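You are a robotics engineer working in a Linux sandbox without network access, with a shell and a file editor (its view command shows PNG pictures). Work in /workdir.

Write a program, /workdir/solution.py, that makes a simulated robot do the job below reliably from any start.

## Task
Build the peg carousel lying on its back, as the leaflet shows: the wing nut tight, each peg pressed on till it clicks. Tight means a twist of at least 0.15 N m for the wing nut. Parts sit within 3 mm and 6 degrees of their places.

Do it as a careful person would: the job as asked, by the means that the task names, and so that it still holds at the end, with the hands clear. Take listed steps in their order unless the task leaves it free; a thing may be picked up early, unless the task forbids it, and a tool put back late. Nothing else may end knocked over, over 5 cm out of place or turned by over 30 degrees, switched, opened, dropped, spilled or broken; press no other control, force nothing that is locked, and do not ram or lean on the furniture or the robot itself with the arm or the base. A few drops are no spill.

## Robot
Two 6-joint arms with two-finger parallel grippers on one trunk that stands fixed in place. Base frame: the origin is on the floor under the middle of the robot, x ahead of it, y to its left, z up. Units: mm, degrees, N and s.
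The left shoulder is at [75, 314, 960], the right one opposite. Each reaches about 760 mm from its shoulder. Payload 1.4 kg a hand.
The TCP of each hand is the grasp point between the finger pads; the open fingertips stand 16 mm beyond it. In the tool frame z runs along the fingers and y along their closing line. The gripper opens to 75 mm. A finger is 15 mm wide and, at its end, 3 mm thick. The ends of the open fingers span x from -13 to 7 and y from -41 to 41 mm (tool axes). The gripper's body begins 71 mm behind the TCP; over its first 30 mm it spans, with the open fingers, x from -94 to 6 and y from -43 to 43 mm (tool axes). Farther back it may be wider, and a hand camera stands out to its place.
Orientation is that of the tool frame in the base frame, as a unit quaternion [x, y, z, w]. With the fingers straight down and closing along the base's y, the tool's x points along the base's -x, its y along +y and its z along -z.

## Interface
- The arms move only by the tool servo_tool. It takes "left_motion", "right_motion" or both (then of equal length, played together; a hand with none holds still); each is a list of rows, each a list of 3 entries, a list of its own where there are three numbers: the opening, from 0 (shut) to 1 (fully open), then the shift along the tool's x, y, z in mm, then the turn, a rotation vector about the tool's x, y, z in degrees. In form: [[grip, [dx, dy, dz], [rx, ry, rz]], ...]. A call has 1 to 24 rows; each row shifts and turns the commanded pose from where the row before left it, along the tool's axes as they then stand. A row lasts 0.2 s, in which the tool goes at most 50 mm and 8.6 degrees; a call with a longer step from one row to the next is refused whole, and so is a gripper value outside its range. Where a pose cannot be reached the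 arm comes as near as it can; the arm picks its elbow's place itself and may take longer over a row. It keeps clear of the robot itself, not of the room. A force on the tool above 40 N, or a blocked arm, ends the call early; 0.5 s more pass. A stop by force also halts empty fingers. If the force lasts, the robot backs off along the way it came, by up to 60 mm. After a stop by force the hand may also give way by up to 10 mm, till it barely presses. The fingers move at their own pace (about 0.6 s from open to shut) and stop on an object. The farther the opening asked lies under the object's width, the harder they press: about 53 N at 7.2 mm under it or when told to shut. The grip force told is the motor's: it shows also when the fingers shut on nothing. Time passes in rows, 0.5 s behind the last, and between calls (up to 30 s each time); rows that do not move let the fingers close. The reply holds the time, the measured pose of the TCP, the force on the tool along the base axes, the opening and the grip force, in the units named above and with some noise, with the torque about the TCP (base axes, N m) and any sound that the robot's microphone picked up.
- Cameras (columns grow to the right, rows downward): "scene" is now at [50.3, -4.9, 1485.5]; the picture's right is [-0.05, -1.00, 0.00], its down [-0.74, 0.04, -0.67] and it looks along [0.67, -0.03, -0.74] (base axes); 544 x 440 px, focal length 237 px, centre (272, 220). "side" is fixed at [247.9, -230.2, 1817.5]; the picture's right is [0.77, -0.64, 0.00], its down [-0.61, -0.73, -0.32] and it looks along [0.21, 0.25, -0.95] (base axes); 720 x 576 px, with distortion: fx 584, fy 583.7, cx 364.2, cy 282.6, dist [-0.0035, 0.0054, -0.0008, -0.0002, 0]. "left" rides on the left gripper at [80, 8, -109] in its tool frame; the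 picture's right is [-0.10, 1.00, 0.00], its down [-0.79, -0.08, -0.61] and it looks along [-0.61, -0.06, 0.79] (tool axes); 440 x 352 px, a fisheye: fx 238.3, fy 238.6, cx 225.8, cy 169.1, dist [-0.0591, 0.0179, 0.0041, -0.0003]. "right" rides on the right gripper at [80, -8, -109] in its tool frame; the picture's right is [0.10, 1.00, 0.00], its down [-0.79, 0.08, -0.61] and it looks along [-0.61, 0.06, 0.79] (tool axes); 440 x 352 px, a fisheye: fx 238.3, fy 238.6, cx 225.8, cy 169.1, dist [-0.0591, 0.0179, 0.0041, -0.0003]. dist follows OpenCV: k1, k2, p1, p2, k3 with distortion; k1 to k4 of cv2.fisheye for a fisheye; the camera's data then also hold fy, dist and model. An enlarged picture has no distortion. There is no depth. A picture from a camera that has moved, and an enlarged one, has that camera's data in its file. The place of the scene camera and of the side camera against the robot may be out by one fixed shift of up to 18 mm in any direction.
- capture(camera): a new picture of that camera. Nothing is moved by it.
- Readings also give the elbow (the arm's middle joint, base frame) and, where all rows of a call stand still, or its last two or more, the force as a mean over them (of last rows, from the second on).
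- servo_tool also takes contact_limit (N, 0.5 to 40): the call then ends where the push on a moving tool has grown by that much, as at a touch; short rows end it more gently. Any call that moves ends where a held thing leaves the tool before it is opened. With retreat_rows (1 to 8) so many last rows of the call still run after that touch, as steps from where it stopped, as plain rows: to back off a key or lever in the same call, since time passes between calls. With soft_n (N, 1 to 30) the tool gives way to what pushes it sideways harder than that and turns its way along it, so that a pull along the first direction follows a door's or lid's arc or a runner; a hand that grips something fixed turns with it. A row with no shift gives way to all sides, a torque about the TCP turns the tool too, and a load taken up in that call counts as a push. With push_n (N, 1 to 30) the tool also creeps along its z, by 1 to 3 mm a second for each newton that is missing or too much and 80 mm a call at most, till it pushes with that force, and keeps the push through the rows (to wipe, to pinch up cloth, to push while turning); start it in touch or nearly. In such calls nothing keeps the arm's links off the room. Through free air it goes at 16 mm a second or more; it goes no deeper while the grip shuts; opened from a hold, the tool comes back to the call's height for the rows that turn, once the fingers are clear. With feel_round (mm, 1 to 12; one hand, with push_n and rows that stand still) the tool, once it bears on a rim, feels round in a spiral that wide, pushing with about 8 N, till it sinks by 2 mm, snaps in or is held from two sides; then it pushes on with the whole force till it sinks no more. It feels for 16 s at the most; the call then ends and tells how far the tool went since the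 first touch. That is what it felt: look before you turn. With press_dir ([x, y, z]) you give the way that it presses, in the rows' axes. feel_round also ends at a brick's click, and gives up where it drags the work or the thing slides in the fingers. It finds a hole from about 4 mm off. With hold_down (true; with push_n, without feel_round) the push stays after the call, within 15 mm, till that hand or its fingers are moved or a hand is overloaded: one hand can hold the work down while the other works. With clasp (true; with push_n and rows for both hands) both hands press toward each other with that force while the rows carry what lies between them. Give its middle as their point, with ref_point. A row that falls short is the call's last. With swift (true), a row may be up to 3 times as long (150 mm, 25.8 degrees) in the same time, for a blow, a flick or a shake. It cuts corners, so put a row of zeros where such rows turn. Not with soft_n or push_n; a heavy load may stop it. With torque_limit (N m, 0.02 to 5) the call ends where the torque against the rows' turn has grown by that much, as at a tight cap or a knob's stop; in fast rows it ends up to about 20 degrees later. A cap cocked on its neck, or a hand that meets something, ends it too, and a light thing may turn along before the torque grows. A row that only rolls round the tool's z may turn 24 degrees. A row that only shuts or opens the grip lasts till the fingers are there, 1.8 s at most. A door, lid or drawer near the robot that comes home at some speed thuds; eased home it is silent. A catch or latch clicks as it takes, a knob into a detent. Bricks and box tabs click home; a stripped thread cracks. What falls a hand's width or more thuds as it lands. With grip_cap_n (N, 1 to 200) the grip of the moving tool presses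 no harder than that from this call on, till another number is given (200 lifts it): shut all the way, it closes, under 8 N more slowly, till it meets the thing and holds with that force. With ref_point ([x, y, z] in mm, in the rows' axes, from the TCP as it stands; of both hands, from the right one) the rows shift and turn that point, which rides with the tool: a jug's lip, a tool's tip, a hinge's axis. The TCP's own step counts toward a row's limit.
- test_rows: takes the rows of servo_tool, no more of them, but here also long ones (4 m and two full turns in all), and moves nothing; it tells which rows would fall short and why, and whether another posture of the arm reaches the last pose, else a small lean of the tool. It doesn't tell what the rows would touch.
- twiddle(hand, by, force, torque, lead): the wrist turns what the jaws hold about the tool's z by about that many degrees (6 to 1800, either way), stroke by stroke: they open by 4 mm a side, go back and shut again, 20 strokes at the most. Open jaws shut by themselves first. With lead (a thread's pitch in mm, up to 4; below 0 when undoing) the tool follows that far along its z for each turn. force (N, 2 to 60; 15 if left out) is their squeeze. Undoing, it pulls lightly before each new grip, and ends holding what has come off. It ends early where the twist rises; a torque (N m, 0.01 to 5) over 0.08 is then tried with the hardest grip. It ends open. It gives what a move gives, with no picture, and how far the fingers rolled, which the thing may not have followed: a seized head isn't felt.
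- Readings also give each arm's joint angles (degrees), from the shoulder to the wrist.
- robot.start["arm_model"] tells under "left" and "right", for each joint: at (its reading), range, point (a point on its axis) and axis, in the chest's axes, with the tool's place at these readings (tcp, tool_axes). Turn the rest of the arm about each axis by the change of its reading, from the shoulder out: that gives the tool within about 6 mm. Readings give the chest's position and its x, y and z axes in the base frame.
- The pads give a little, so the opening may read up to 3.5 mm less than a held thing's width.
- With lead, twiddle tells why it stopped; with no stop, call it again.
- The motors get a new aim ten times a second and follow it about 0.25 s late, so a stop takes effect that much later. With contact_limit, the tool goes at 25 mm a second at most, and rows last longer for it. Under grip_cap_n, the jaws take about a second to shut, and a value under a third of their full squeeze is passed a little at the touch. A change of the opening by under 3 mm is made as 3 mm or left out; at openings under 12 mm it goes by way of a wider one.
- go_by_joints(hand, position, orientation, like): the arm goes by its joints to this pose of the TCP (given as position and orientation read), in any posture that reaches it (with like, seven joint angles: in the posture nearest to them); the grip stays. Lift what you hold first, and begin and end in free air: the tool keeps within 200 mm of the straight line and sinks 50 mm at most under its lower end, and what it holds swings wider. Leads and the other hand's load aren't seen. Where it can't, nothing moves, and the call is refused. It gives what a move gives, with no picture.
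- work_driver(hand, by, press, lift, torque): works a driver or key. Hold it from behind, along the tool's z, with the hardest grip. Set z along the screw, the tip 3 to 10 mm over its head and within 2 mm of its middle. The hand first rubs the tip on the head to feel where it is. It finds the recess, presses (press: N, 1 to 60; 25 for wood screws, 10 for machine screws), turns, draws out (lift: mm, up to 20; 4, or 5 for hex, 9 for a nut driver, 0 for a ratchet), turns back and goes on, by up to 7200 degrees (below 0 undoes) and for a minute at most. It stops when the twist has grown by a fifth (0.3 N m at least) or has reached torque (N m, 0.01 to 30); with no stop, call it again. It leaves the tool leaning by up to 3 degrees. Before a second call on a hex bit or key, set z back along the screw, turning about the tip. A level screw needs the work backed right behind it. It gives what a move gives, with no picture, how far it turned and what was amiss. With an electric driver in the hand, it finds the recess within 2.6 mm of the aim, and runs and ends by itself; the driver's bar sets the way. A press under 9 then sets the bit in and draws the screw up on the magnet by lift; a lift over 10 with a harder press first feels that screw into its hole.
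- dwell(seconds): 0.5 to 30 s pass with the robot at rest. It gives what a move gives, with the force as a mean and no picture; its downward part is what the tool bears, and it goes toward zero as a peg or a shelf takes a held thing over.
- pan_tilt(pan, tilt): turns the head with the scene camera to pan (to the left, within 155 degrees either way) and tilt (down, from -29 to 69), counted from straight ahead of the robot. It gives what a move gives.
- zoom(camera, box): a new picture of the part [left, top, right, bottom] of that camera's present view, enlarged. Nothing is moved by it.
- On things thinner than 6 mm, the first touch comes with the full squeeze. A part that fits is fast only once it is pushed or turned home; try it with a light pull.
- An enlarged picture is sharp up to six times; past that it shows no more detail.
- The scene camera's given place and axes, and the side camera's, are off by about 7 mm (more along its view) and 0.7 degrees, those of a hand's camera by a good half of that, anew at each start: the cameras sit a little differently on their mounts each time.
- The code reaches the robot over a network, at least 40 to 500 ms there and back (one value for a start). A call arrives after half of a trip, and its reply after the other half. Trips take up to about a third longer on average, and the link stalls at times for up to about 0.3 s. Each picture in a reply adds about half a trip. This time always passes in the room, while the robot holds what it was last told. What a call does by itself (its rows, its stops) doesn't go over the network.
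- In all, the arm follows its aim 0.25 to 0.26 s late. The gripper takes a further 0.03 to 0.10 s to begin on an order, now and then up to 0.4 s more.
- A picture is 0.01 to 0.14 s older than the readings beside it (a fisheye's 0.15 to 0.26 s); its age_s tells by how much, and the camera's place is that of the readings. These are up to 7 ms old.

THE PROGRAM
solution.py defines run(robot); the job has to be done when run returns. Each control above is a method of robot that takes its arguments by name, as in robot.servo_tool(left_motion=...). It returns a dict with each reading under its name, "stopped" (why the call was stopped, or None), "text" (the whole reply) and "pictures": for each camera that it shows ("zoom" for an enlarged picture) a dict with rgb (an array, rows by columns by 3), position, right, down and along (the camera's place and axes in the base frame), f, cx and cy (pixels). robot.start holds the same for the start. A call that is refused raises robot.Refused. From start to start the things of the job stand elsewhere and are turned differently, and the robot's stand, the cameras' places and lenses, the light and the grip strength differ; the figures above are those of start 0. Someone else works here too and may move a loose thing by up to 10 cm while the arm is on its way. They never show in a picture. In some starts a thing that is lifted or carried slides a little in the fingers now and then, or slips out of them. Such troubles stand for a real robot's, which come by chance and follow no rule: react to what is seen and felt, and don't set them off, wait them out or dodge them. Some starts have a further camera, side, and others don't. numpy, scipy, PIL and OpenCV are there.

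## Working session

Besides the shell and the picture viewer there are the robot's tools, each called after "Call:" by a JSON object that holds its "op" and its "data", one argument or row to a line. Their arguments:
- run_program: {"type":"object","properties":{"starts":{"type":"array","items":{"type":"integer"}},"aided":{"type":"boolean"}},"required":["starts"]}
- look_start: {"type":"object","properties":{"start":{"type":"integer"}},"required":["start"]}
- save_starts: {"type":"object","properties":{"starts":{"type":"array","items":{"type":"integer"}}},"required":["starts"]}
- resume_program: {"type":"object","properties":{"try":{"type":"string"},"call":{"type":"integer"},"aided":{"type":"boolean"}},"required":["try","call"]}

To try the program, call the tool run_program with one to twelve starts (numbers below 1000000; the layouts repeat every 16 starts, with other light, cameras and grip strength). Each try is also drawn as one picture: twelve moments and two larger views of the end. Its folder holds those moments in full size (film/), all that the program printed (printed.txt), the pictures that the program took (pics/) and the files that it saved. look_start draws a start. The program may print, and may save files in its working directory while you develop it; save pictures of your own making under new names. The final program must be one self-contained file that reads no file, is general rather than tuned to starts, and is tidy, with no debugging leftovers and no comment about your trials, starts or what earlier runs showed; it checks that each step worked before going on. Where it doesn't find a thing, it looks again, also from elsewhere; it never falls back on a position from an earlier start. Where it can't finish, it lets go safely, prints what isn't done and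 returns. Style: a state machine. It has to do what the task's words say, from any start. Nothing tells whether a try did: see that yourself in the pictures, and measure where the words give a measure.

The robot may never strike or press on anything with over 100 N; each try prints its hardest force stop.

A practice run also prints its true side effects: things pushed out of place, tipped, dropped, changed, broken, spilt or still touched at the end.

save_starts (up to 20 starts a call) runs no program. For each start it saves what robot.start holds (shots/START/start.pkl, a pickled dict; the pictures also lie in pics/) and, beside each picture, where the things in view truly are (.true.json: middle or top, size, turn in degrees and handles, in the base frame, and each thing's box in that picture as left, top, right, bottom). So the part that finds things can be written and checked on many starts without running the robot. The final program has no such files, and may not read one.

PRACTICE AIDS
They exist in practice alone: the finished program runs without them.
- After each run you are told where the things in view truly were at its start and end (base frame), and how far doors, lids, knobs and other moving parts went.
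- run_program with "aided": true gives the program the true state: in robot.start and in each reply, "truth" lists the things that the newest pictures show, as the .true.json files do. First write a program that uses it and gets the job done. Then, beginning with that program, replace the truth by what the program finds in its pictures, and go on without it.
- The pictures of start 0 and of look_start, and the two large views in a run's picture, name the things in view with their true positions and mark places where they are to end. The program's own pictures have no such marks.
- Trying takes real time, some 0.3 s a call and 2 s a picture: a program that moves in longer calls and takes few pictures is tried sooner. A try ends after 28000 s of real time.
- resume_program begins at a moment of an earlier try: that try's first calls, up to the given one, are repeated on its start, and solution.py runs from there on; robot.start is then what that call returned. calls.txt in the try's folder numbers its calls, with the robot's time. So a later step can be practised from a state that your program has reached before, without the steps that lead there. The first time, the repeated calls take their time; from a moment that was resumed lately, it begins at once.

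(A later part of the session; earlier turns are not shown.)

```bash
cd /workdir && cat src/d_view.py src/e_kin.py
```

```text
# ---------------------------------------------------------------------------------------------
# Pictures, and fitting shapes to their edges
# ---------------------------------------------------------------------------------------------
class View:
    """A picture without distortion, with the pose of its camera."""

    def __init__(self, picture, camera=None):
        self.rgb = np.ascontiguousarray(picture["rgb"][..., :3], np.float32)
        self.f = picture["f"]
        self.centre = np.array([picture["cx"], picture["cy"]]) - 0.5
        axes = np.array([picture["right"], picture["down"], picture["along"]]).T
        given = pose(picture["position"], Rotation.from_matrix(axes).as_matrix())
        self.camera = given if camera is None else camera
        self.size = np.array(self.rgb.shape[1::-1])
        self.screens = []

    def project(self, points):
        local = apply(inv(self.camera), points)
        return self.f * local[..., :2] / np.maximum(local[..., 2:], 1e-3) + self.centre

    def rays(self, pixels):
        pixels = np.asarray(pixels, float)
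        local = np.concatenate([(pixels - self.centre) / self.f, np.ones(pixels.shape[:-1] + (1,))], -1)
        return unit(local) @ self.camera[:3, :3].T

    def at_height(self, pixels, z):
        rays, eye = self.rays(pixels), self.camera[:3, 3]
        return eye + rays * (z - eye[2]) / np.minimum(rays[..., 2:], -1e-3)

    def contains(self, pixels, margin=0):
        return np.all((pixels >= margin) & (pixels <= self.size - 1 - margin), axis=-1)

    def sample(self, pixels, image=None):
        pixels = np.asarray(pixels, np.float32)
        return cv2.remap(self.rgb if image is None else image, pixels[..., 0], pixels[..., 1],
                         cv2.INTER_LINEAR, borderMode=cv2.BORDER_REPLICATE)

    def cast(self, things, pixels):
        """What the listed (shape, pose) pairs put at these pixels: distance, normal, colour."""
        rays = self.rays(pixels)
        depth = np.full(len(rays), np.inf)
        normal = np.zeros((len(rays), 3))
        colour = np.zeros(len(rays), int)
        for shape, T in things:
            d, n, c = shape.cast(apply(inv(T), self.camera[:3, 3]), rays @ T[:3, :3])
            nearer = d < depth
            depth[nearer], normal[nearer], colour[nearer] = d[nearer], n[nearer] @ T[:3, :3].T, c[nearer]
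        return depth, normal, colour


def zoom_box(lens, local, least=40):
    """The square part of a camera's whole picture that holds these points (in the camera's axes)."""
    sideways = np.linalg.norm(local[:, :2], axis=1) + 1e-9
    angle = np.minimum(np.arctan2(sideways, local[:, 2]), 1.2)
    if lens.get("model") == "fisheye":
        bent = angle * np.polyval(np.r_[lens["dist"][::-1], 1], angle ** 2)
    else:
        bent = np.tan(angle)
    pixels = lens["f"] * local[:, :2] * (bent / sideways)[:, None] + (lens["cx"], lens["cy"])
    size = np.array(lens["rgb"].shape[1::-1])
    low, high = np.clip(pixels.min(0), 0, size), np.clip(pixels.max(0), 0, size)
    half = np.minimum(max((high - low).max(), least) / 2, size / 2)
    middle = np.clip((low + high) / 2, half, size - half)
    return [float(v) for v in np.r_[middle - half, middle + half]]


class Edges:
    """The visible edge points of a posed shape, with the contrast to be expected across each."""

    def __init__(self, view, shape, T, others=(), outline_only=False, most=700):
        eye = apply(inv(T), view.camera[:3, 3])
        point, along, n1, n2 = shape.edges.transpose(1, 0, 2)
        front1, front2 = ((unit(eye - point) * n).sum(1) > 0 for n in (n1, n2))
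        sharp = (n1 * n2).sum(1) < 0.9
        keep = (front1 != front2) | (front1 & sharp & (not outline_only))
        keep &= view.contains(view.project(apply(T, point)), 4)
        index = np.flatnonzero(keep)
        index = index[np.linspace(0, len(index) - 1, min(len(index), 2 * most)).astype(int)]
        point, along, is_rim = point[index], along[index], shape.is_rim[index]
        world = apply(T, point)
        pixel = view.project(world)
        tangent = view.project(apply(T, point + 0.1 * along)) - pixel
        across = unit(tangent)[:, ::-1] * (1, -1)
        distance = np.linalg.norm(world - view.camera[:3, 3], axis=1)
        things = [(shape, T)] + list(others) + view.screens
        steps = np.array([0, -1, 1, -3, 3])[:, None, None]
        depth, normal, colour = (a.reshape((5, len(index)) + a.shape[1:]) for a in
                                 view.cast(things, (pixel + steps * across).reshape(-1, 2)))
        seen = (depth[0] > distance - 0.4) & np.all(depth[3:] > distance - 6, axis=0)
        seen &= ~np.any(colour == HIDDEN, axis=0)
        seen &= np.linalg.norm(tangent, axis=1) > 0.025 * view.f / distance
        own = colour[1:3] == shape.colour
        outline = own[0] != own[1]
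        crease = own[0] & own[1] & ((normal[1] * normal[2]).sum(1) < 0.9)
        light = normal[1:3, :, 2]
        self.weights = np.zeros((len(index), 3))
        self.signed = np.ones(len(index), bool)
        inward = np.where(own[1], 1.0, -1.0)
        if shape.colour in CHROMA:
            self.weights[outline] = np.outer(inward, CHROMA[shape.colour])[outline]
        elif shape.colour == BLACK:
            self.weights[outline] = -inward[outline, None] / 3
            crease[:] = False
        else:
            self.weights[outline] = inward[outline, None] / 3
            self.signed[outline] = np.where(own[1], light[1], light[0])[outline] > 0.6
        self.weights[crease] = np.where(light[1] > light[0], 1.0, -1.0)[crease, None] / 3
        self.signed[crease] = np.abs(light[1] - light[0])[crease] > 0.2
        to_top = view.project(apply(T, point - 0.1 * n2[index] * (1, 1, 0))) - pixel
        self.weights[is_rim] = np.sign((to_top * across).sum(1))[is_rim, None] / 3
        self.signed[is_rim] = True
        use = seen & (outline | ((crease | is_rim) & (not outline_only)))
        self.point, self.along = point[use], along[use]
        self.weights, self.signed, self.outline = self.weights[use], self.signed[use], outline[use]

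    def locate(self, view, T):
        pixel = view.project(apply(T, self.point))
        tangent = unit(view.project(apply(T, self.point + 0.1 * self.along)) - pixel)
        return pixel, tangent, tangent[:, ::-1] * (1, -1)

    def search(self, view, T, reach):
        """Where the picture has its best fitting edge across each point, and how strong it is."""
        pixel, tangent, across = self.locate(view, T)
        step = 0.5 if reach < 8 else 1.0
        offsets = np.arange(-reach - 3, reach + 3.01, step)
        line = pixel[:, None] + offsets[:, None] * across[:, None]
        rgb = sum(view.sample(line + k * tangent[:, None]) for k in (-1.3, 0, 1.3)) / 3
        slope = ndimage.gaussian_filter1d(np.einsum("nkc,nc->nk", rgb, self.weights),
                                          0.9 / step, axis=1, order=1) / step
        slope = np.where(self.signed[:, None], slope, np.abs(slope))
        contrast = slope / (ndimage.uniform_filter1d(rgb.mean(2), int(5 / step), axis=1) + 25)
        peak = (slope > np.roll(slope, 1, 1)) & (slope >= np.roll(slope, -1, 1)) & (np.abs(offsets) <= reach)
        merit = peak * np.sqrt(np.clip(contrast, 0, 0.1)) * np.exp(-(offsets / reach) ** 2)
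        best = np.clip(merit.argmax(1), 1, len(offsets) - 2)
        rows = np.arange(len(best))
        before, at, after = (slope[rows, best + k] for k in (-1, 0, 1))
        fine = np.clip(0.5 * (before - after) / np.minimum(before - 2 * at + after, -1e-6), -1, 1)
        strength = np.where(merit[rows, best] > 0, np.clip((contrast[rows, best] - 0.006) / 0.03, 0, 1), 0)
        return pixel + (offsets[best] + fine * step)[:, None] * across, across, strength


class Fit:
    """A fitted pose, with the number of edge points in view and the share that the picture has."""

    def __init__(self, T, count=0, share=0.0, spread=None):
        self.T, self.count, self.share = T, count, share
        self.spread = np.eye(6) * 1e4 if spread is None else spread

    def good(self, share=0.55, count=40):
        return self.share >= share and self.count >= count


def fit_shape(view, shape, start, slack, others=(), reaches=(16, 8, 4, 3, 2.5), prior=None):
    """Moves a shape from `start` till its edges lie on those of the picture.

    `slack` is how far it may stray from the prior: mm along, then degrees about, its own axes."""
    T = start.copy()
    prior = start if prior is None else prior
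    stiffness = np.diag(np.r_[1 / np.square(slack), 4.0])
    for reach in reaches:
        edges = Edges(view, shape, T, others, outline_only=reach > 6 and shape.colour in CHROMA)
        if len(edges.point) < 12:
            return Fit(T)
        bright = edges.signed * np.sign(edges.weights.sum(1).round(3))
        bleed = 0.0
        for _ in range(2):
            target, across, strength = edges.search(view, T, reach)
            for narrowing in (1.0, 0.7, 0.5, 0.5):
                local = apply(inv(view.camera) @ T, edges.point)
                pixel = view.f * local[:, :2] / local[:, 2:] + view.centre
                miss = ((target - pixel) * across).sum(1) - bleed * bright
                pull = np.c_[across, -(across * local[:, :2]).sum(1) / local[:, 2]] * view.f / local[:, 2:]
                pull = pull @ view.camera[:3, :3].T @ T[:3, :3]
                J = np.c_[pull, np.radians(np.cross(edges.point, pull)), bright]
                weight = strength * np.clip(1 - (miss / (reach * narrowing * 1.3)) ** 2, 0, 1) ** 2
                weight = weight / (0.35 * reach) ** 2 * min(1.0, 150 / len(miss))
                off = inv(prior) @ T
                H = J.T @ (J * weight[:, None]) + stiffness
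                move = np.linalg.solve(H, J.T @ (weight * miss)
                                       - stiffness @ np.r_[off[:3, 3], rotvec(off), bleed])
                T = T @ pose(move[:3], rot(move[3:6]))
                bleed += move[6]
    found = (np.abs(miss) < 1.3) & (strength > 0.1)
    return Fit(T, len(found), found.mean(), np.linalg.inv(H)[:6, :6])


def search_shape(view, shape, guess, radius, turns=(0,), rises=(0,), others=(), keep=3):
    """The likeliest poses of a shape that is shifted sideways from `guess` and turned about the vertical."""
    middle = apply(guess, shape.middle)
    scale = view.f / np.linalg.norm(middle - view.camera[:3, 3])
    blur = max(1.5 * scale, 1.2)
    smooth = cv2.GaussianBlur(view.rgb, (0, 0), blur)
    tone = smooth @ np.float32(CHROMA.get(shape.colour, (1 / 3, 1 / 3, 1 / 3)))
    slope = np.dstack(np.gradient(tone)[::-1]) * blur / (smooth.mean(2, keepdims=True) + 25)
    slope = np.float32(slope / (np.linalg.norm(slope, axis=2, keepdims=True) + 0.03))
    slope[[0, -1]] = slope[:, [0, -1]] = 0
    steps = np.arange(-radius, radius + 0.1, 2.0)
    grid = np.array([(x, y, 0) for x in steps for y in steps if np.hypot(x, y) <= radius + 0.1])
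    found = []
    for turn, rise in itertools.product(turns, rises):
        T = pose(middle + rise * UP, rot(turn * UP)) @ pose(-middle) @ guess
        edges = Edges(view, shape, T, others, outline_only=shape.colour in CHROMA, most=130)
        if len(edges.point) < 10:
            continue
        across = edges.locate(view, T)[2]
        sign = np.sign(edges.weights @ CHROMA.get(shape.colour, (1, 1, 1)))
        pixels = view.project(apply(T, edges.point) + grid[:, None])
        response = (view.sample(pixels, slope) * across).sum(2) * sign
        score = np.where(edges.signed, response, 0.7 * np.abs(response)).sum(1) / (len(sign) + 10)
        for _ in range(keep):
            best = score.argmax()
            found.append((score[best], shifted(T, grid[best])))
            score[np.linalg.norm(grid - grid[best], axis=1) < 8] = -1
    chosen = []
    for score, T in sorted(found, key=lambda item: -item[0]):
        if len(chosen) < keep and all(shape.distance(T, other) > 6 for other in chosen):
            chosen.append(T)
    return chosen


# ---------------------------------------------------------------------------------------------
# Kinematics. Joints: swing, shoulder, elbow, wrist pitch, wrist yaw, roll
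# ---------------------------------------------------------------------------------------------
SHOULDER_Z, SHOULDER_OUT, UPPER_ARM, FOREARM, WRIST_LINK = 960.0, 20.0, 263.9, 252.3, 74.0
WRIST_TO_TCP = np.array([44.1, 0.0, 166.3])
JOINT_LOW = np.array([-140.0, -88.0, 14.0, -74.2, -88.0, -118.0])
JOINT_HIGH = np.array([140.0, 118.0, 161.0, 101.7, 88.0, 118.0])


class Chain:
    def __init__(self, base):
        self.base = np.array([base[0], base[1], SHOULDER_Z])

    def forward(self, q):
        a = np.radians(np.cumsum(q[1:4]))
        links = np.array([UPPER_ARM, FOREARM, WRIST_LINK])
        swing = about(2, q[0])
        R = swing @ about(1, q[1:4].sum()) @ about(0, q[4]) @ about(2, q[5])
        wrist = self.base + swing @ (SHOULDER_OUT + links @ np.sin(a), 0, links @ np.cos(a))
        return pose(wrist + R @ WRIST_TO_TCP, R)

    def inverse(self, T):
        """The joint angles for a pose; the elbow comes out negative where it is out of reach."""
        x, y, z = T[:3, 3] - T[:3, :3] @ WRIST_TO_TCP - self.base
        swing = np.degrees(np.arctan2(y, x))
        R = about(2, -swing) @ T[:3, :3]
        pitch = np.arctan2(R[0, 2], R[2, 2]) % (2 * np.pi)
        out = np.hypot(x, y) - SHOULDER_OUT - WRIST_LINK * np.sin(pitch)
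        up = z - WRIST_LINK * np.cos(pitch)
        cosine = (out ** 2 + up ** 2 - UPPER_ARM ** 2 - FOREARM ** 2) / (2 * UPPER_ARM * FOREARM)
        elbow = np.arccos(max(cosine, -1)) if cosine <= 1 else -np.arccosh(cosine)
        shoulder = np.arctan2(out, up) - np.arctan2(FOREARM * np.sin(elbow), UPPER_ARM + FOREARM * np.cos(elbow))
        return np.r_[swing, np.degrees([shoulder, elbow, pitch - shoulder - elbow,
                                        np.arcsin(np.clip(-R[1, 2], -1, 1)), np.arctan2(R[1, 0], R[1, 1])])]

    def torques(self, q, force, twist=(0, 0, 0), point=(0, 0, 0)):
        """The joint torques (N m) with which the tool exerts a force at a point of its own, and a twist."""
        T = self.forward(q)
        moved = [self.forward(q + 0.1 * step) for step in np.eye(6)]
        return np.array([(apply(M, point) - apply(T, point)) @ force / 1000
                         + np.radians(rotvec(M @ inv(T))) @ twist for M in moved]) / np.radians(0.1)

    def margin(self, T):
        """How many degrees the tightest joint has to spare at this pose."""
        q = self.inverse(T)
        return min((q - JOINT_LOW).min(), (JOINT_HIGH - q).min())

    def within_reach(self, T, margin=8.0):
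        """The pose itself, or else the same place with the fingers leaning outward as far as needed."""
        outward = unit((T[:3, 3] - self.base) * (1, 1, 0))
        options = [pose(T[:3, 3], rot(np.cross(outward, UP) * lean) @ T[:3, :3]) for lean in range(0, 70, 3)]
        return max(options, key=lambda option: min(self.margin(option), margin))
```

```bash
cd /workdir && cat src/f_hand.py src/g_find.py
```

```text
# ---------------------------------------------------------------------------------------------
# One arm with its gripper and camera. Its joints are soft, stick within a band round their
# command, and read a few degrees off; `zero` and `lag` hold what has been learned about that.
# ---------------------------------------------------------------------------------------------
FULL_OPENING = 75.0
FRICTION_BAND = np.array([0.3, 1.3, 0.85, 0.7, 0.6, 0.55])
SHAKE = np.array([0.6, 2.0, -1.6, 1.0, -1.0, 0.9])
STIFFNESS = np.radians([80.0, 80.0, 80.0, 10.0, 10.0, 10.0])
SHOULDER = np.eye(6)[1]
PARKED = np.array([55.0, 0.0, 100.0, 80.0, 0.0, 0.0])


class Trouble(Exception):
    """A step did not go as it should."""


class Hand:
    def __init__(self, robot, side):
        self.robot, self.side = robot, side
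        self.chain = Chain(robot.start["arm_model"][side]["point"][0])
        self.lens = robot.start["pictures"][side]
        self.zero, self.lag, self.lead = np.zeros((3, 6))
        self.doubt = np.diag(np.square([0.3, 2.0, 2.0, 2.5, 2.0, 0.8]))
        self.note(robot.start)
        self.lose_aim()
        self.levelled_at = self.joints
        self.opening = FULL_OPENING
        self.mount = inv(self.read) @ View(self.lens).camera
        self.mount_known = self.parked = False

    def note(self, reply):
        self.reply = reply
        self.read = pose(reply[self.side + "_position"],
                         Rotation.from_quat(reply[self.side + "_orientation"]).as_matrix())
        self.joints = self.chain.inverse(self.read)
        self.width = reply[self.side + "_width"]
        self.force = np.array(reply[self.side + "_force"])
        return reply

    def lose_aim(self):
        self.aim, self.command, self.lead = self.read, self.joints, np.zeros(6)
        self.aim_known = False

    @property
    def tool(self):
        """The best estimate of where the tool truly is."""
        return self.chain.forward(self.joints + self.zero)

    @property
    def goal(self):
        return self.chain.forward(self.command + self.zero + self.lag)

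    def command_for(self, goal):
        return self.chain.inverse(goal) - self.zero - self.lag

    def steps_to(self, commands, pace):
        """Joint commands, with as many put in between as keep each row short enough."""
        steps = [self.command]
        for command in np.clip(commands, JOINT_LOW, JOINT_HIGH):
            for count in itertools.count(1):
                between = np.linspace(steps[-1], command, count + 1)
                way = [self.chain.forward(q) for q in between]
                if all(row_share(a, b) < pace for a, b in zip(way, way[1:])):
                    break
            steps += list(between[1:])
        return steps[1:]

    def send(self, targets, **options):
        """Plays joint targets, one row each."""
        aims = [self.aim]
        for target in targets:
            last, aim = aims[-1], self.chain.forward(target)
            count = int(row_share(last, aim) / 0.95) + 1
            aims += [blend(last, aim, share) for share in np.arange(1, count + 1) / count]
        self.parked = False
        for first in range(0, len(aims) - 1, 24):
            way = aims[first:first + 25]
            steps = [inv(a) @ b for a, b in zip(way, way[1:])]
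            rows = [[self.opening / FULL_OPENING, s[:3, 3].tolist(), rotvec(s).tolist()] for s in steps]
            reply = self.note(self.robot.servo_tool(**{self.side + "_motion": rows}, **options))
            self.aim = way[-1]
            log_call(self)  # dbg
            if reply["stopped"]:
                self.lose_aim()
                raise Trouble(reply["stopped"])

    def leading(self, commands, pace):
        """Targets that run ahead of the commands by the friction, so that the joints follow closely."""
        targets = []
        for command in self.steps_to(commands, pace):
            self.lead = np.clip(self.lead + 3 * (command - self.command), -FRICTION_BAND, FRICTION_BAND)
            self.command = command
            targets.append(command + self.lead)
        return targets

    def move(self, commands, pace=0.7, rest=1):
        targets = self.leading(commands, pace)
        self.send(targets + targets[-1:] * rest)

    def settle(self, goal, via=(), rows=22):
        """Goes to a nearby pose with a dying shake, which takes the friction out of the result."""
        targets = self.leading(via, 0.5) if len(via) else []
        first, last = self.command, np.clip(self.command_for(goal), JOINT_LOW, JOINT_HIGH)
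        targets += [last + (first - last) * max(0, 1 - (k + 1) / 8) + SHAKE * (1 - k / rows) * (-1) ** (k // 2)
                    for k in range(rows + 1)]
        self.command, self.lead = last, np.zeros(6)
        self.send(targets)
        self.lag += 0.6 * np.clip(self.joints - last - self.lag, -0.6, 0.6)

    def give(self, force=(0, 0, 0), twist=(0, 0, 0), point=(0, 0, 0)):
        """How far the joints must be aimed past their places for the tool to exert this load."""
        return self.chain.torques(self.joints, force, twist, point) / STIFFNESS

    def grip(self, opening, **options):
        self.opening = min(opening, FULL_OPENING)
        self.send([self.chain.inverse(self.aim)] * 2, **options)

    def line(self, *goals):
        """Joint commands for straight moves through these poses."""
        commands = []
        for start, goal in zip((self.goal,) + goals, goals):
            count = int(row_share(start, goal) / 0.6) + 1
            commands += [self.command_for(blend(start, goal, share)) for share in np.arange(1, count + 1) / count]
        return commands

    def raised(self, T, height):
        return self.chain.within_reach(shifted(T, UP * max(0.0, height - T[2, 3])))

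    def rise(self, height):
        """Joint commands that go straight up, the fingers leaning only as late as the reach demands."""
        start = self.goal
        return self.line(*(self.raised(start, z) for z in np.linspace(start[2, 3], max(height, start[2, 3]), 4)))

    def route(self, goal, height):
        """Joint commands that go up to a height, across by the joints, and down to the goal."""
        commands = self.rise(height)
        down = [self.command_for(self.raised(goal, z)) for z in np.linspace(max(height, goal[2, 3]), goal[2, 3], 4)]
        for q in np.linspace(commands[-1], down[0], int(np.abs(down[0] - commands[-1]).max() / 15) + 2)[1:]:
            commands.append(self.command_for(self.raised(self.chain.forward(q + self.zero + self.lag), height)))
        return commands + down[1:]

    def park(self, height):
        """Moves the open hand aside and makes its commanded pose known again."""
        if self.parked:
            return
        joints = PARKED * (np.sign(self.chain.base[1]), 1, 1, 1, 1, 1)
        self.move(self.route(self.chain.forward(joints), height), rest=0)
        if not self.aim_known:
            place = self.chain.forward(joints)
            self.note(self.robot.go_by_joints(hand=self.side, position=place[:3, 3].tolist(),
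                                              orientation=Rotation.from_matrix(place[:3, :3]).as_quat().tolist()))
            self.aim, self.command, self.aim_known = place, joints, True
            self.lag, self.lead = np.zeros((2, 6))
        if self.width < FULL_OPENING - 2:
            self.grip(FULL_OPENING)
        self.parked = True

    def look(self, points):
        """An enlarged picture that holds these points."""
        camera = self.tool @ self.mount
        reply = self.robot.zoom(camera=self.side, box=zoom_box(self.lens, apply(inv(camera), points)))
        view = View(reply["pictures"]["zoom"], camera)
        view.screens = [(PALM, self.tool)] + [(finger, self.tool @ pose((0, side * self.width / 2, 0)))
                                              for side, finger in FINGERS.items()]
        return view

    def find_fingers(self):
        """Corrects the camera's place on the hand by where its picture shows the open fingers."""
        view = self.look(apply(self.tool, [(6, y, z) for y in (-55, 55) for z in (30, -45)]))
        view.screens = []
        fit = fit_shape(view, OPEN_FINGERS, self.tool, (4, 4, 4, 0.3, 0.3, 0.3), reaches=(30, 20, 12, 8, 5, 3))
        if fit.good(0.6):
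            self.mount, self.mount_known = inv(fit.T) @ view.camera, fit.share > 0.8
        trace("mount", self.mount[:3, 3], fit.share)  # dbg

    def level_by(self, fit, z):
        """Learns the joints' zero errors from a fitted part that is known to stand upright at height z."""
        seen = inv(self.tool) @ fit.T

        def misfit(zero):
            T = self.chain.forward(self.joints + zero) @ seen
            return np.r_[T[2, 3] - z, np.degrees(T[:2, 2])]

        R = fit.T[:3, :3]
        pick = np.zeros((3, 6))
        pick[0, :3], pick[1, 3:], pick[2, 3:] = R[2], R[1], -R[0]
        noise = 3 * pick @ fit.spread @ pick.T + np.diag(np.square([0.4, 0.25, 0.25]))
        moved = min(np.abs(self.joints - self.levelled_at).max() / 40, 1.0)
        self.doubt += np.diag(np.square([0.0, 0.3, 0.3, 0.4, 0.3, 0.1])) * moved
        J = np.array([misfit(self.zero + step) - misfit(self.zero) for step in np.eye(6)]).T
        gain = self.doubt @ J.T @ np.linalg.inv(J @ self.doubt @ J.T + noise)
        self.zero = self.zero - gain @ misfit(self.zero)
        self.doubt = (np.eye(6) - gain @ J) @ self.doubt
        self.levelled_at = self.joints
        return self.tool @ seen


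def row_share(a, b):
    """How much of the longest row of servo_tool the step from pose a to pose b takes."""
    step = inv(a) @ b
    turn = np.degrees(np.arccos(np.clip((np.trace(step[:3, :3]) - 1) / 2, -1, 1)))
    return max(np.linalg.norm(step[:3, 3]) / 50, turn / 8.6)


# ---------------------------------------------------------------------------------------------
# Finding things in a picture without knowing where they are
# ---------------------------------------------------------------------------------------------
WORK_AREA = ((130.0, 720.0), (-620.0, 620.0))
TRAY_HALF = 133.0
CELL = 2.0


def plan_of(view, z, image):
    """A picture redrawn from above at height z: its values, where it has any, and the cells' places."""
    x, y = np.meshgrid(*(np.arange(low, high, CELL) for low, high in WORK_AREA), indexing="ij")
    places = np.dstack([x, y, np.full(x.shape, z)])
    pixels = view.project(places)
    inside = view.contains(pixels, 2)
    window = ndimage.find_objects(inside.astype(int))
    window = window[0] if window else (slice(0, 4), slice(0, 4))
    return view.sample(pixels[window], np.float32(image)), inside[window], places[window]


def peaks(score, least, spacing, most):
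    score = score.copy()
    rows, columns = np.indices(score.shape)
    for _ in range(most):
        best = np.unravel_index(score.argmax(), score.shape)
        if score[best] < least:
            return
        yield best
        score[np.hypot(rows - best[0], columns - best[1]) < spacing / CELL] = -np.inf


def find_rectangles(view, z, half, lighter, yaws, least, spacing, most):
    """Poses of rectangles at height z that are lighter, or else darker, than what is round them."""
    light, inside, places = plan_of(view, z, np.log(cv2.GaussianBlur(view.rgb.mean(2), (0, 0), 0.7) + 20))
    slopes = np.array(np.gradient(cv2.GaussianBlur(light, (0, 0), 0.8))) * inside
    slopes /= np.linalg.norm(slopes, axis=0) + 0.03
    reach = int(np.hypot(*half) / CELL) + 3
    offsets = np.dstack(np.mgrid[-reach:reach + 1, -reach:reach + 1]) * CELL
    scores = []
    for yaw in yaws:
        body = np.clip((half - np.abs(offsets @ about(2, yaw)[:2, :2])).min(2) / CELL + 0.5, 0, 1)
        outline = np.array(np.gradient(body))
        outline /= np.linalg.norm(outline, axis=0).sum() * (1 if lighter else -1)
        scores.append(sum(cv2.filter2D(np.float32(s), -1, np.float32(o), borderType=cv2.BORDER_CONSTANT)
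                          for s, o in zip(slopes, outline)))
    return [flat(*places[cell], yaws[np.argmax([s[cell] for s in scores])])
            for cell in peaks(np.max(scores, axis=0), least, spacing, most)]


def find_trays(view):
    return find_rectangles(view, TABLE_Z + 10, (TRAY_HALF, TRAY_HALF), False, np.arange(0, 90, 3), 0.2, 260, 2)


def find_table_edge(view):
    """How far ahead the light table top begins."""
    light, inside, places = plan_of(view, TABLE_Z, np.log(view.rgb.mean(2) + 20))
    middle = np.abs(places[0, :, 1]) < 160
    profile = np.median(light[:, middle], axis=1)
    level = np.percentile(profile[inside[:, middle].all(1) & (places[:, 0, 0] > 380)], 70)
    on_top = ndimage.binary_opening(ndimage.binary_closing(profile > level - 0.45, np.ones(2)), np.ones(30))
    return places[on_top.argmax(), 0, 0]


def colour_mask(view, colour):
    smooth = cv2.GaussianBlur(view.rgb, (0, 0), 0.8)
    lit = smooth[smooth.mean(2) >= np.median(smooth.mean(2))]
    smooth /= np.median(lit / (lit.mean(1, keepdims=True) + 1), axis=0)
    chroma = smooth - smooth.mean(2, keepdims=True)
    tint = chroma @ unit(CHROMA[colour])
    return (tint > 0.09 * (smooth.mean(2) + 40)) & (tint > 0.85 * np.linalg.norm(chroma, axis=2))


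def seeds(view, shape):
    """Places that look like this kind of part, each with the ways it may be turned."""
    if shape is ARM:
        bars = find_rectangles(view, TRAY_Z + ARM_TOP, (56.0, 7.0), True, np.arange(0, 180, 5), 0.2, 24, 9)
        return [(T[:3, 3], yaw_of(T) + np.array([0, 180])) for T in bars]
    size, least, most, yaws = {HUB: (20, 0.2, 2, range(0, 60, 12)), DISC: (12, 0.4, 2, [0]),
                               NUT: (7, 0.25, 4, range(0, 180, 20)), PEG: (10, 0.25, 9, range(0, 180, 30))}[shape]
    mask, inside, places = plan_of(view, TRAY_Z + shape.middle[2], colour_mask(view, shape.colour))
    density = cv2.GaussianBlur(mask * inside, (0, 0), size / CELL, borderType=cv2.BORDER_CONSTANT)
    tops = np.where(density >= ndimage.maximum_filter(density, 5), density, 0)
    return [(places[cell], yaws) for cell in peaks(tops, least, 2.5 * size, most)]


def face_hook(view, hub):
    """Of the six turns in which the hub's body looks alike, the one that has the hook where it is."""
    mask = np.float32(cv2.dilate(np.uint8(colour_mask(view, TEAL)), np.ones((3, 3))))
    options = [hub @ flat(0, 0, 0, yaw) for yaw in range(0, 360, 60)]
    shank = np.outer(np.arange(48, 72, 2), heading(HOOK_YAW)) + 3 * UP
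    shares = view.sample([view.project(apply(T, shank)) for T in options], mask).mean(1)
    return options[shares.argmax()] if np.diff(np.sort(shares))[-1] > 0.3 else None


def spot(views, shape, wanted, floor_at, others=()):
    """The upright parts of one kind that the pictures show best, besides the `others`."""
    found = []
    for view, place, yaws in ((view, *seed) for view in views for seed in seeds(view, shape)):
        sure = [fit for fit in found if fit.good(0.8)]
        if len(sure) >= wanted:
            break
        taken = [apply(T, shape.middle) for T in [fit.T for fit in sure] + [T for s, T in others if s is shape]]
        if any(np.linalg.norm((place - other)[:2]) < 20 for other in taken):
            continue
        guess = flat(place[0], place[1], floor_at(place), 0) @ pose(-shape.middle * (1, 1, 0))
        around = list(others) + [(shape, fit.T) for fit in sure]
        starts = search_shape(view, shape, guess, 14, yaws, others=around, keep=2)
        fits = [fit_shape(view, shape, T, (8, 8, 3, 1.5, 1.5, 20), around, reaches=(6, 4, 3, 2.5)) for T in starts]
        best = max(fits, key=lambda fit: fit.share, default=Fit(guess))
        if best.good() and all(np.linalg.norm((apply(best.T, shape.middle) - other)[:2]) > 14 for other in taken):
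            found.append(best)
    chosen = []
    for fit in sorted(found, key=lambda fit: -fit.share):
        if all(np.linalg.norm(apply(fit.T, shape.middle) - apply(T, shape.middle)) > 14 for T in chosen):
            chosen.append(fit.T)
    trace("spot", shape.colour, sorted(round(float(fit.share), 2) for fit in found))  # dbg
    return chosen[:wanted]
```

```bash
cd /workdir && cat src/h_plan.py dev/lib.py tools/dbg.py solution.py
```

```text
# ---------------------------------------------------------------------------------------------
# The leaflet's steps, and the choice of grasps
# ---------------------------------------------------------------------------------------------
class Kind:
    """How one kind of part is handled.

    `pinch` is the point of the part that goes between the pads, `depth` how far beyond the TCP it
    lies then. `entry` is the part's height over its seat when it first touches the pin or stud."""

    def __init__(self, name, shape, side, pinch, depth, yaws, width, opening, period,
                 entry=0.0, tolerance=0.0, rolls=(0,), pitches=(0, 8, 16, 22, 28, 34)):
        self.name, self.shape, self.side, self.width, self.opening = name, shape, side, width, opening
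        self.period, self.entry, self.tolerance = period, entry, tolerance
        self.grasps = [[pose(pinch, tool_turn(yaw, pitch, r)) @ pose((0, 0, -depth)) for r in (roll, 0)]
                       + [0.1 * abs(pitch) + 0.3 * abs(roll)]
                       for yaw in yaws for pitch in pitches for roll in rolls]

    def variants(self, T):
        """The poses that are as good as this one."""
        return [T @ flat(0, 0, 0, yaw) for yaw in range(0, 360, self.period)]


ALL_ROUND = range(0, 360, 15)
HUBS = Kind("hub", HUB, "left", (0, 0, 32), 6.0, ALL_ROUND, 7.8, 36, 360, pitches=(0, 10, 20, 30, 38))
ARMS = Kind("arm", ARM, "left", (33, 0, 11), 10.0, [0], 13.8, 38, 360, PIN_TOP - ARM_UNDERSIDE, 0.9,
            rolls=(0, -6, 6, -12, 12, -18, 18))
DISCS = Kind("disc", DISC, "right", (0, 0, 5), 11.5, ALL_ROUND, 54.5, 75, 30, CENTRE_STUD_TOP - ARM_TOP, 1.8)
NUTS = Kind("wing nut", NUT, "right", (0, 0, 16), 9.0, (90, 270), 42.0, 68, 30,
            CENTRE_STUD_TOP - ARM_TOP - DISC_TOP, 1.0)
PEGS = Kind("peg", PEG, "right", (0, 0, 52), 4.0, (0, 180), 12.2, 44, 180, ARM_STUD_TOP - ARM_TOP, 0.9,
            rolls=(0, -6, 6, -12, 12))


class Step:
    """One part's place in the carousel, in the hub's frame, and the step whose part carries it."""

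    def __init__(self, kind, seat, carrier=None):
        self.kind, self.seat, self.carrier = kind, seat, carrier
        self.done, self.tries = False, 0


def leaflet_steps():
    arms = [Step(ARMS, flat(0, 0, 0, slot) @ pose((PIN_RADIUS, 0, 0))) for slot in SLOT_ORDER]
    middle = [Step(DISCS, pose((0, 0, ARM_TOP))), Step(NUTS, pose((0, 0, ARM_TOP + DISC_TOP)))]
    return arms + middle + [Step(PEGS, arm.seat @ pose((ARM_STUD, 0, ARM_TOP)), arm) for arm in arms]


def block(low, high):
    return Solid(list(itertools.product(*zip(low, high))), HIDDEN, spacing=100)


HAND_BODY = [block((-94, -58, -105), (8, 58, -59)), block((-82, -38, -200), (-6, 38, -105)),
             block((66, -24, -136), (104, 24, -98)), block((-6, -16, -132), (70, 16, -112))]
BARE_FINGERS = {side: finger_shape(side, HIDDEN) for side in (-1, 1)}
TRUNK = np.array([(x, y, z) for x, z in ((165, 800), (165, 850), (165, 895), (115, 895))
                  for y in range(-400, 401, 25)], float)


def obstacles(things):
    return np.vstack([TRUNK] + [apply(T, shape.outline) for shape, T in things])


def clearance(T, opening, points):
    """About how far the hand at this pose stays from the points and, but for its fingers, the trays."""
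    local = apply(inv(T), points)
    local = local[np.linalg.norm(local - (0, 0, -70), axis=1) < 180]
    gaps = [apply(T, solid.corners)[:, 2].min() - TABLE_Z - 13 for solid in HAND_BODY]
    for solids, y in [(HAND_BODY, 0)] + [(BARE_FINGERS[side], side * opening / 2) for side in (-1, 1)]:
        gaps += [((local - (0, y, 0)) @ solid.planes[:, :3].T + solid.planes[:, 3]).max(1).min(initial=99)
                 for solid in solids]
    return min(gaps)


def strain(hand, T, opening=0.0, points=None):
    """0 for an easy pose, more for one near the arm's limits or near other things, inf for no pose."""
    margin = hand.chain.margin(T)
    if margin < 6:
        return np.inf
    gap = 20 if points is None else clearance(T, opening, points)
    return np.inf if gap < 2 else 0.3 * max(0, 22 - margin) + 0.6 * max(0, 10 - gap)


def choose_grasp(hand, kind, part, seats, points, seat_points=None):
    """The easiest way to take a part and put it in one of the seats: cost, grasp, pose in the hand."""
    best = (np.inf, None, None)
    for grasp, square, cost in sorted(kind.grasps, key=lambda option: option[2]):
        if cost < best[0] and np.isfinite(strain(hand, part @ grasp)):
            cost += strain(hand, part @ grasp, kind.opening, points)
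            if cost < best[0]:
                cost += min(strain(hand, seat @ square, kind.width + 12, seat_points) for seat in seats)
                best = min(best, (cost, grasp, inv(square)), key=lambda option: option[0])
    return best


def slot_cost(hand, seat):
    return min(cost + strain(hand, seat @ square) for grasp, square, cost in ARMS.grasps if np.allclose(grasp, square))


def tray_gap(trays, places):
    """How far places lie outside the nearest tray; below zero on a tray."""
    gaps = [np.full(np.shape(places)[:-1], 999.0)]
    for tray in trays:
        out = np.abs(apply(inv(tray), places)[..., :2]) - TRAY_HALF
        gaps.append(np.linalg.norm(np.maximum(out, 0), axis=-1) + np.minimum(out.max(-1), 0))
    return np.min(gaps, axis=0)


def choose_site(hands, trays, edge, parts):
    """A place for the hub with room for the whole carousel, as near to both arms as can be."""
    places = np.array([(x, y, TABLE_Z) for x in np.arange(max(edge + 112, 330), 600, 4) for y in range(-260, 261, 4)])
    room = tray_gap(trays, places)
    for part in parts:
        room = np.minimum(room, np.linalg.norm(places[:, :2] - part[:2], axis=1) - 20)
    reach = [np.linalg.norm((places - hand.chain.base)[:, :2], axis=1) for hand in hands]
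    cost = np.maximum(np.max(reach, axis=0), 430) + 4 * np.maximum(0, 140 - room) + 0.4 * np.maximum(0, 165 - room)
    return places[cost.argmin()]


import glob as _g
import pickle,json,time
from PIL import Image
for _f in sorted(_g.glob('/workdir/src/[a-y]_*.py')): exec(compile(open(_f).read(),_f,'exec'))
np.set_printoptions(precision=1,suppress=True,linewidth=200,legacy='1.25')
def load(f):
    p=json.load(open(f[:-4]+'.json')); p['rgb']=np.array(Image.open(f).convert('RGB')); return View(p)
def draw(v,items,scale=1.5,others=()):
    im=cv2.resize(v.rgb,None,fx=scale,fy=scale,interpolation=cv2.INTER_CUBIC).clip(0,255).astype(np.uint8)
    for sh,T in items:
        e=Edges(v,sh,T,[o for o in list(items)+list(others) if o[1] is not T],most=300)
        if not len(e.point): continue
        px,t,a=e.locate(v,T); tg,_,s=e.search(v,T,3)
        ok=(np.linalg.norm(tg-px,axis=1)<1.3)&(s>0.1)
        for p,o in zip(px,ok):
            cv2.circle(im,tuple((((p+0.5)*scale-0.5)*16).astype(int)),10,(0,0,255) if o else (255,0,0),-1,cv2.LINE_AA,4)
    return im
def save(ims,f,cols=2):
    h=max(i.shape[0] for i in ims);w=max(i.shape[1] for i in ims)
    M=np.zeros((h*((len(ims)+cols-1)//cols),w*cols,3),np.uint8)
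    for k,i in enumerate(ims): M[k//cols*h:k//cols*h+i.shape[0],k%cols*w:k%cols*w+i.shape[1]]=i
    Image.fromarray(M).save(f)
DBG={'n':0,'calls':[],'log':None,'clock':0,'robot':None}
def trace(*a):
    s=' '.join(f'{x:.2f}' if isinstance(x,(float,np.floating)) else str(x) for x in a)
    if DBG['log'] is None: print(s); return
    DBG['log'].write(f"[{DBG['robot'].n}] {s}\n"); DBG['log'].flush()
def show(v,items,tag='',others=()):
    if DBG['log'] is None: return
    n=DBG['robot'].n
    pickle.dump(dict(pic=DBG['robot'].pics,camera=v.camera,screens=[T for s,T in v.screens],tag=tag,items=[(NAMES[id(s)],T) for s,T in items],others=[(NAMES[id(s)],T) for s,T in others],
        f=v.f,centre=v.centre,rgb=cv2.imencode('.png',v.rgb.astype(np.uint8))[1]),open(f'dbg_{n:04d}.pkl','wb'))
SHAPES=dict(hub=HUB,arm=ARM,disc=DISC,nut=NUT,peg=PEG); NAMES={id(v):k for k,v in SHAPES.items()}
def unshow(f):
    d=pickle.load(open(f,'rb')); C=d['camera']
    v=View(dict(rgb=cv2.imdecode(d['rgb'],1),f=d['f'],cx=d['centre'][0]+0.5,cy=d['centre'][1]+0.5,position=C[:3,3],right=C[:3,0],down=C[:3,1],along=C[:3,2]))
    v.screens=list(zip([PALM,FINGERS[-1],FINGERS[1]],d['screens']))
    return v,[(SHAPES[n],T) for n,T in d['items']],[(SHAPES[n],T) for n,T in d['others']],d['tag']
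def log_call(h):
    r=h.reply
    DBG['calls'].append((DBG['robot'].n,h.side,h.joints,h.chain.inverse(h.aim),np.array(r.get(h.side+'_mean force',h.force)),np.array(r[h.side+'_torque']),h.width,h.zero))
    extra={k:v for k,v in r.items() if not k.startswith(('left','right','chest','head','clock','text','pictures','truth','stops so','stopped'))}
    known=('left','right','chest','head','clock','stops so')
    lines=[l for l in r['text'].split('\n') if not l.startswith(known)]
    if lines or extra: trace('   !!',lines,extra)
class Spy:
    def __init__(s,robot):
        s.r=robot; s.n=0; s.pics=0; s.Refused=robot.Refused; s.start=dict(robot.start)
        if 'arm_model' not in s.start or 'left' not in s.start.get('pictures',{}):
            s.start['arm_model']=pickle.load(open('/workdir/shots/0/start.pkl','rb'))['arm_model']
            s.start['pictures']={c:robot.capture(camera=c)['pictures'][c] for c in ('left','right','scene')}; s.n=3
    def __getattr__(s,k):
        def f(**kw):
            s.n+=1; return getattr(s.r,k)(**kw)
        return f
def debug_run(robot,fn):
    DBG['robot']=Spy(robot); DBG['log']=open('log.txt','w'); t=time.time()
    try: fn(DBG['robot'])
    finally:
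        pickle.dump(DBG['calls'],open('calls.pkl','wb')); print('real %.0f s, cpu %.0f s'%(time.time()-t,time.process_time()))
import sys,glob; sys.path.insert(0,'/workdir/dev')
from lib import *
d=glob.glob(f'/workdir/runs/{sys.argv[1]}*')[0]; ims=[]
args=[a for a in sys.argv[2:] if not a.startswith('-')]; raw='-r' in sys.argv; sc=1.5 if '-b' in sys.argv else 0.7 if '-s' in sys.argv else 0.9
for a in args:
    lo,hi=(a.split(':')*2)[:2]
    for f in sorted(glob.glob(d+'/dbg_*.pkl')):
        n=int(f[-8:-4])
        if int(lo)<=n<=int(hi):
            v,items,others,tag=unshow(f); im=draw(v,[] if raw else items,sc,others); cv2.putText(im,f'{n} {tag}',(4,14),0,0.5,(255,0,0),1); ims.append(im)
save(ims[:15],'/workdir/v/a.png',min(len(ims),3 if sc>1 else 5 if sc<0.8 else 4))
import sys; sys.path.insert(0,'/workdir/dev')
from exp import *
def run(robot):
    out={'truth':robot.start['truth'],'k':[]}
    for side,s in (('left',1),('right',-1)):
        h=Hand(robot,side); T=h.chain.forward(np.array([s*35,10,95,75,0,0.]))
        h.note(robot.go_by_joints(hand=side,position=T[:3,3].tolist(),orientation=Rotation.from_matrix(T[:3,:3]).as_quat().tolist())); h.aim=T
        out['k'].append((side,h.joints,h.chain.inverse(h.aim),h.force,h.reply[side+'_torque']))
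        h.settle(T); say(h,'lag')
        out['k'].append((side,h.joints,h.chain.inverse(h.aim),h.force,h.reply[side+'_torque']))
    r=robot.pan_tilt(pan=0,tilt=58)
    lens=robot.capture(camera='scene'); out['truth']=lens['truth']; lens=lens['pictures']['scene']; cam=View(lens).camera
    for y0,y1 in ((-540,540),(90,500),(-210,210),(-500,-90)):
        robot.zoom(camera='scene',box=zoom_box(lens,apply(inv(cam),[(x,y,z) for x in ((120,720) if y1==540 else (230,690)) for y in (y0,y1) for z in (740,800)])))
    pickle.dump(out,open('out.pkl','wb'))
```

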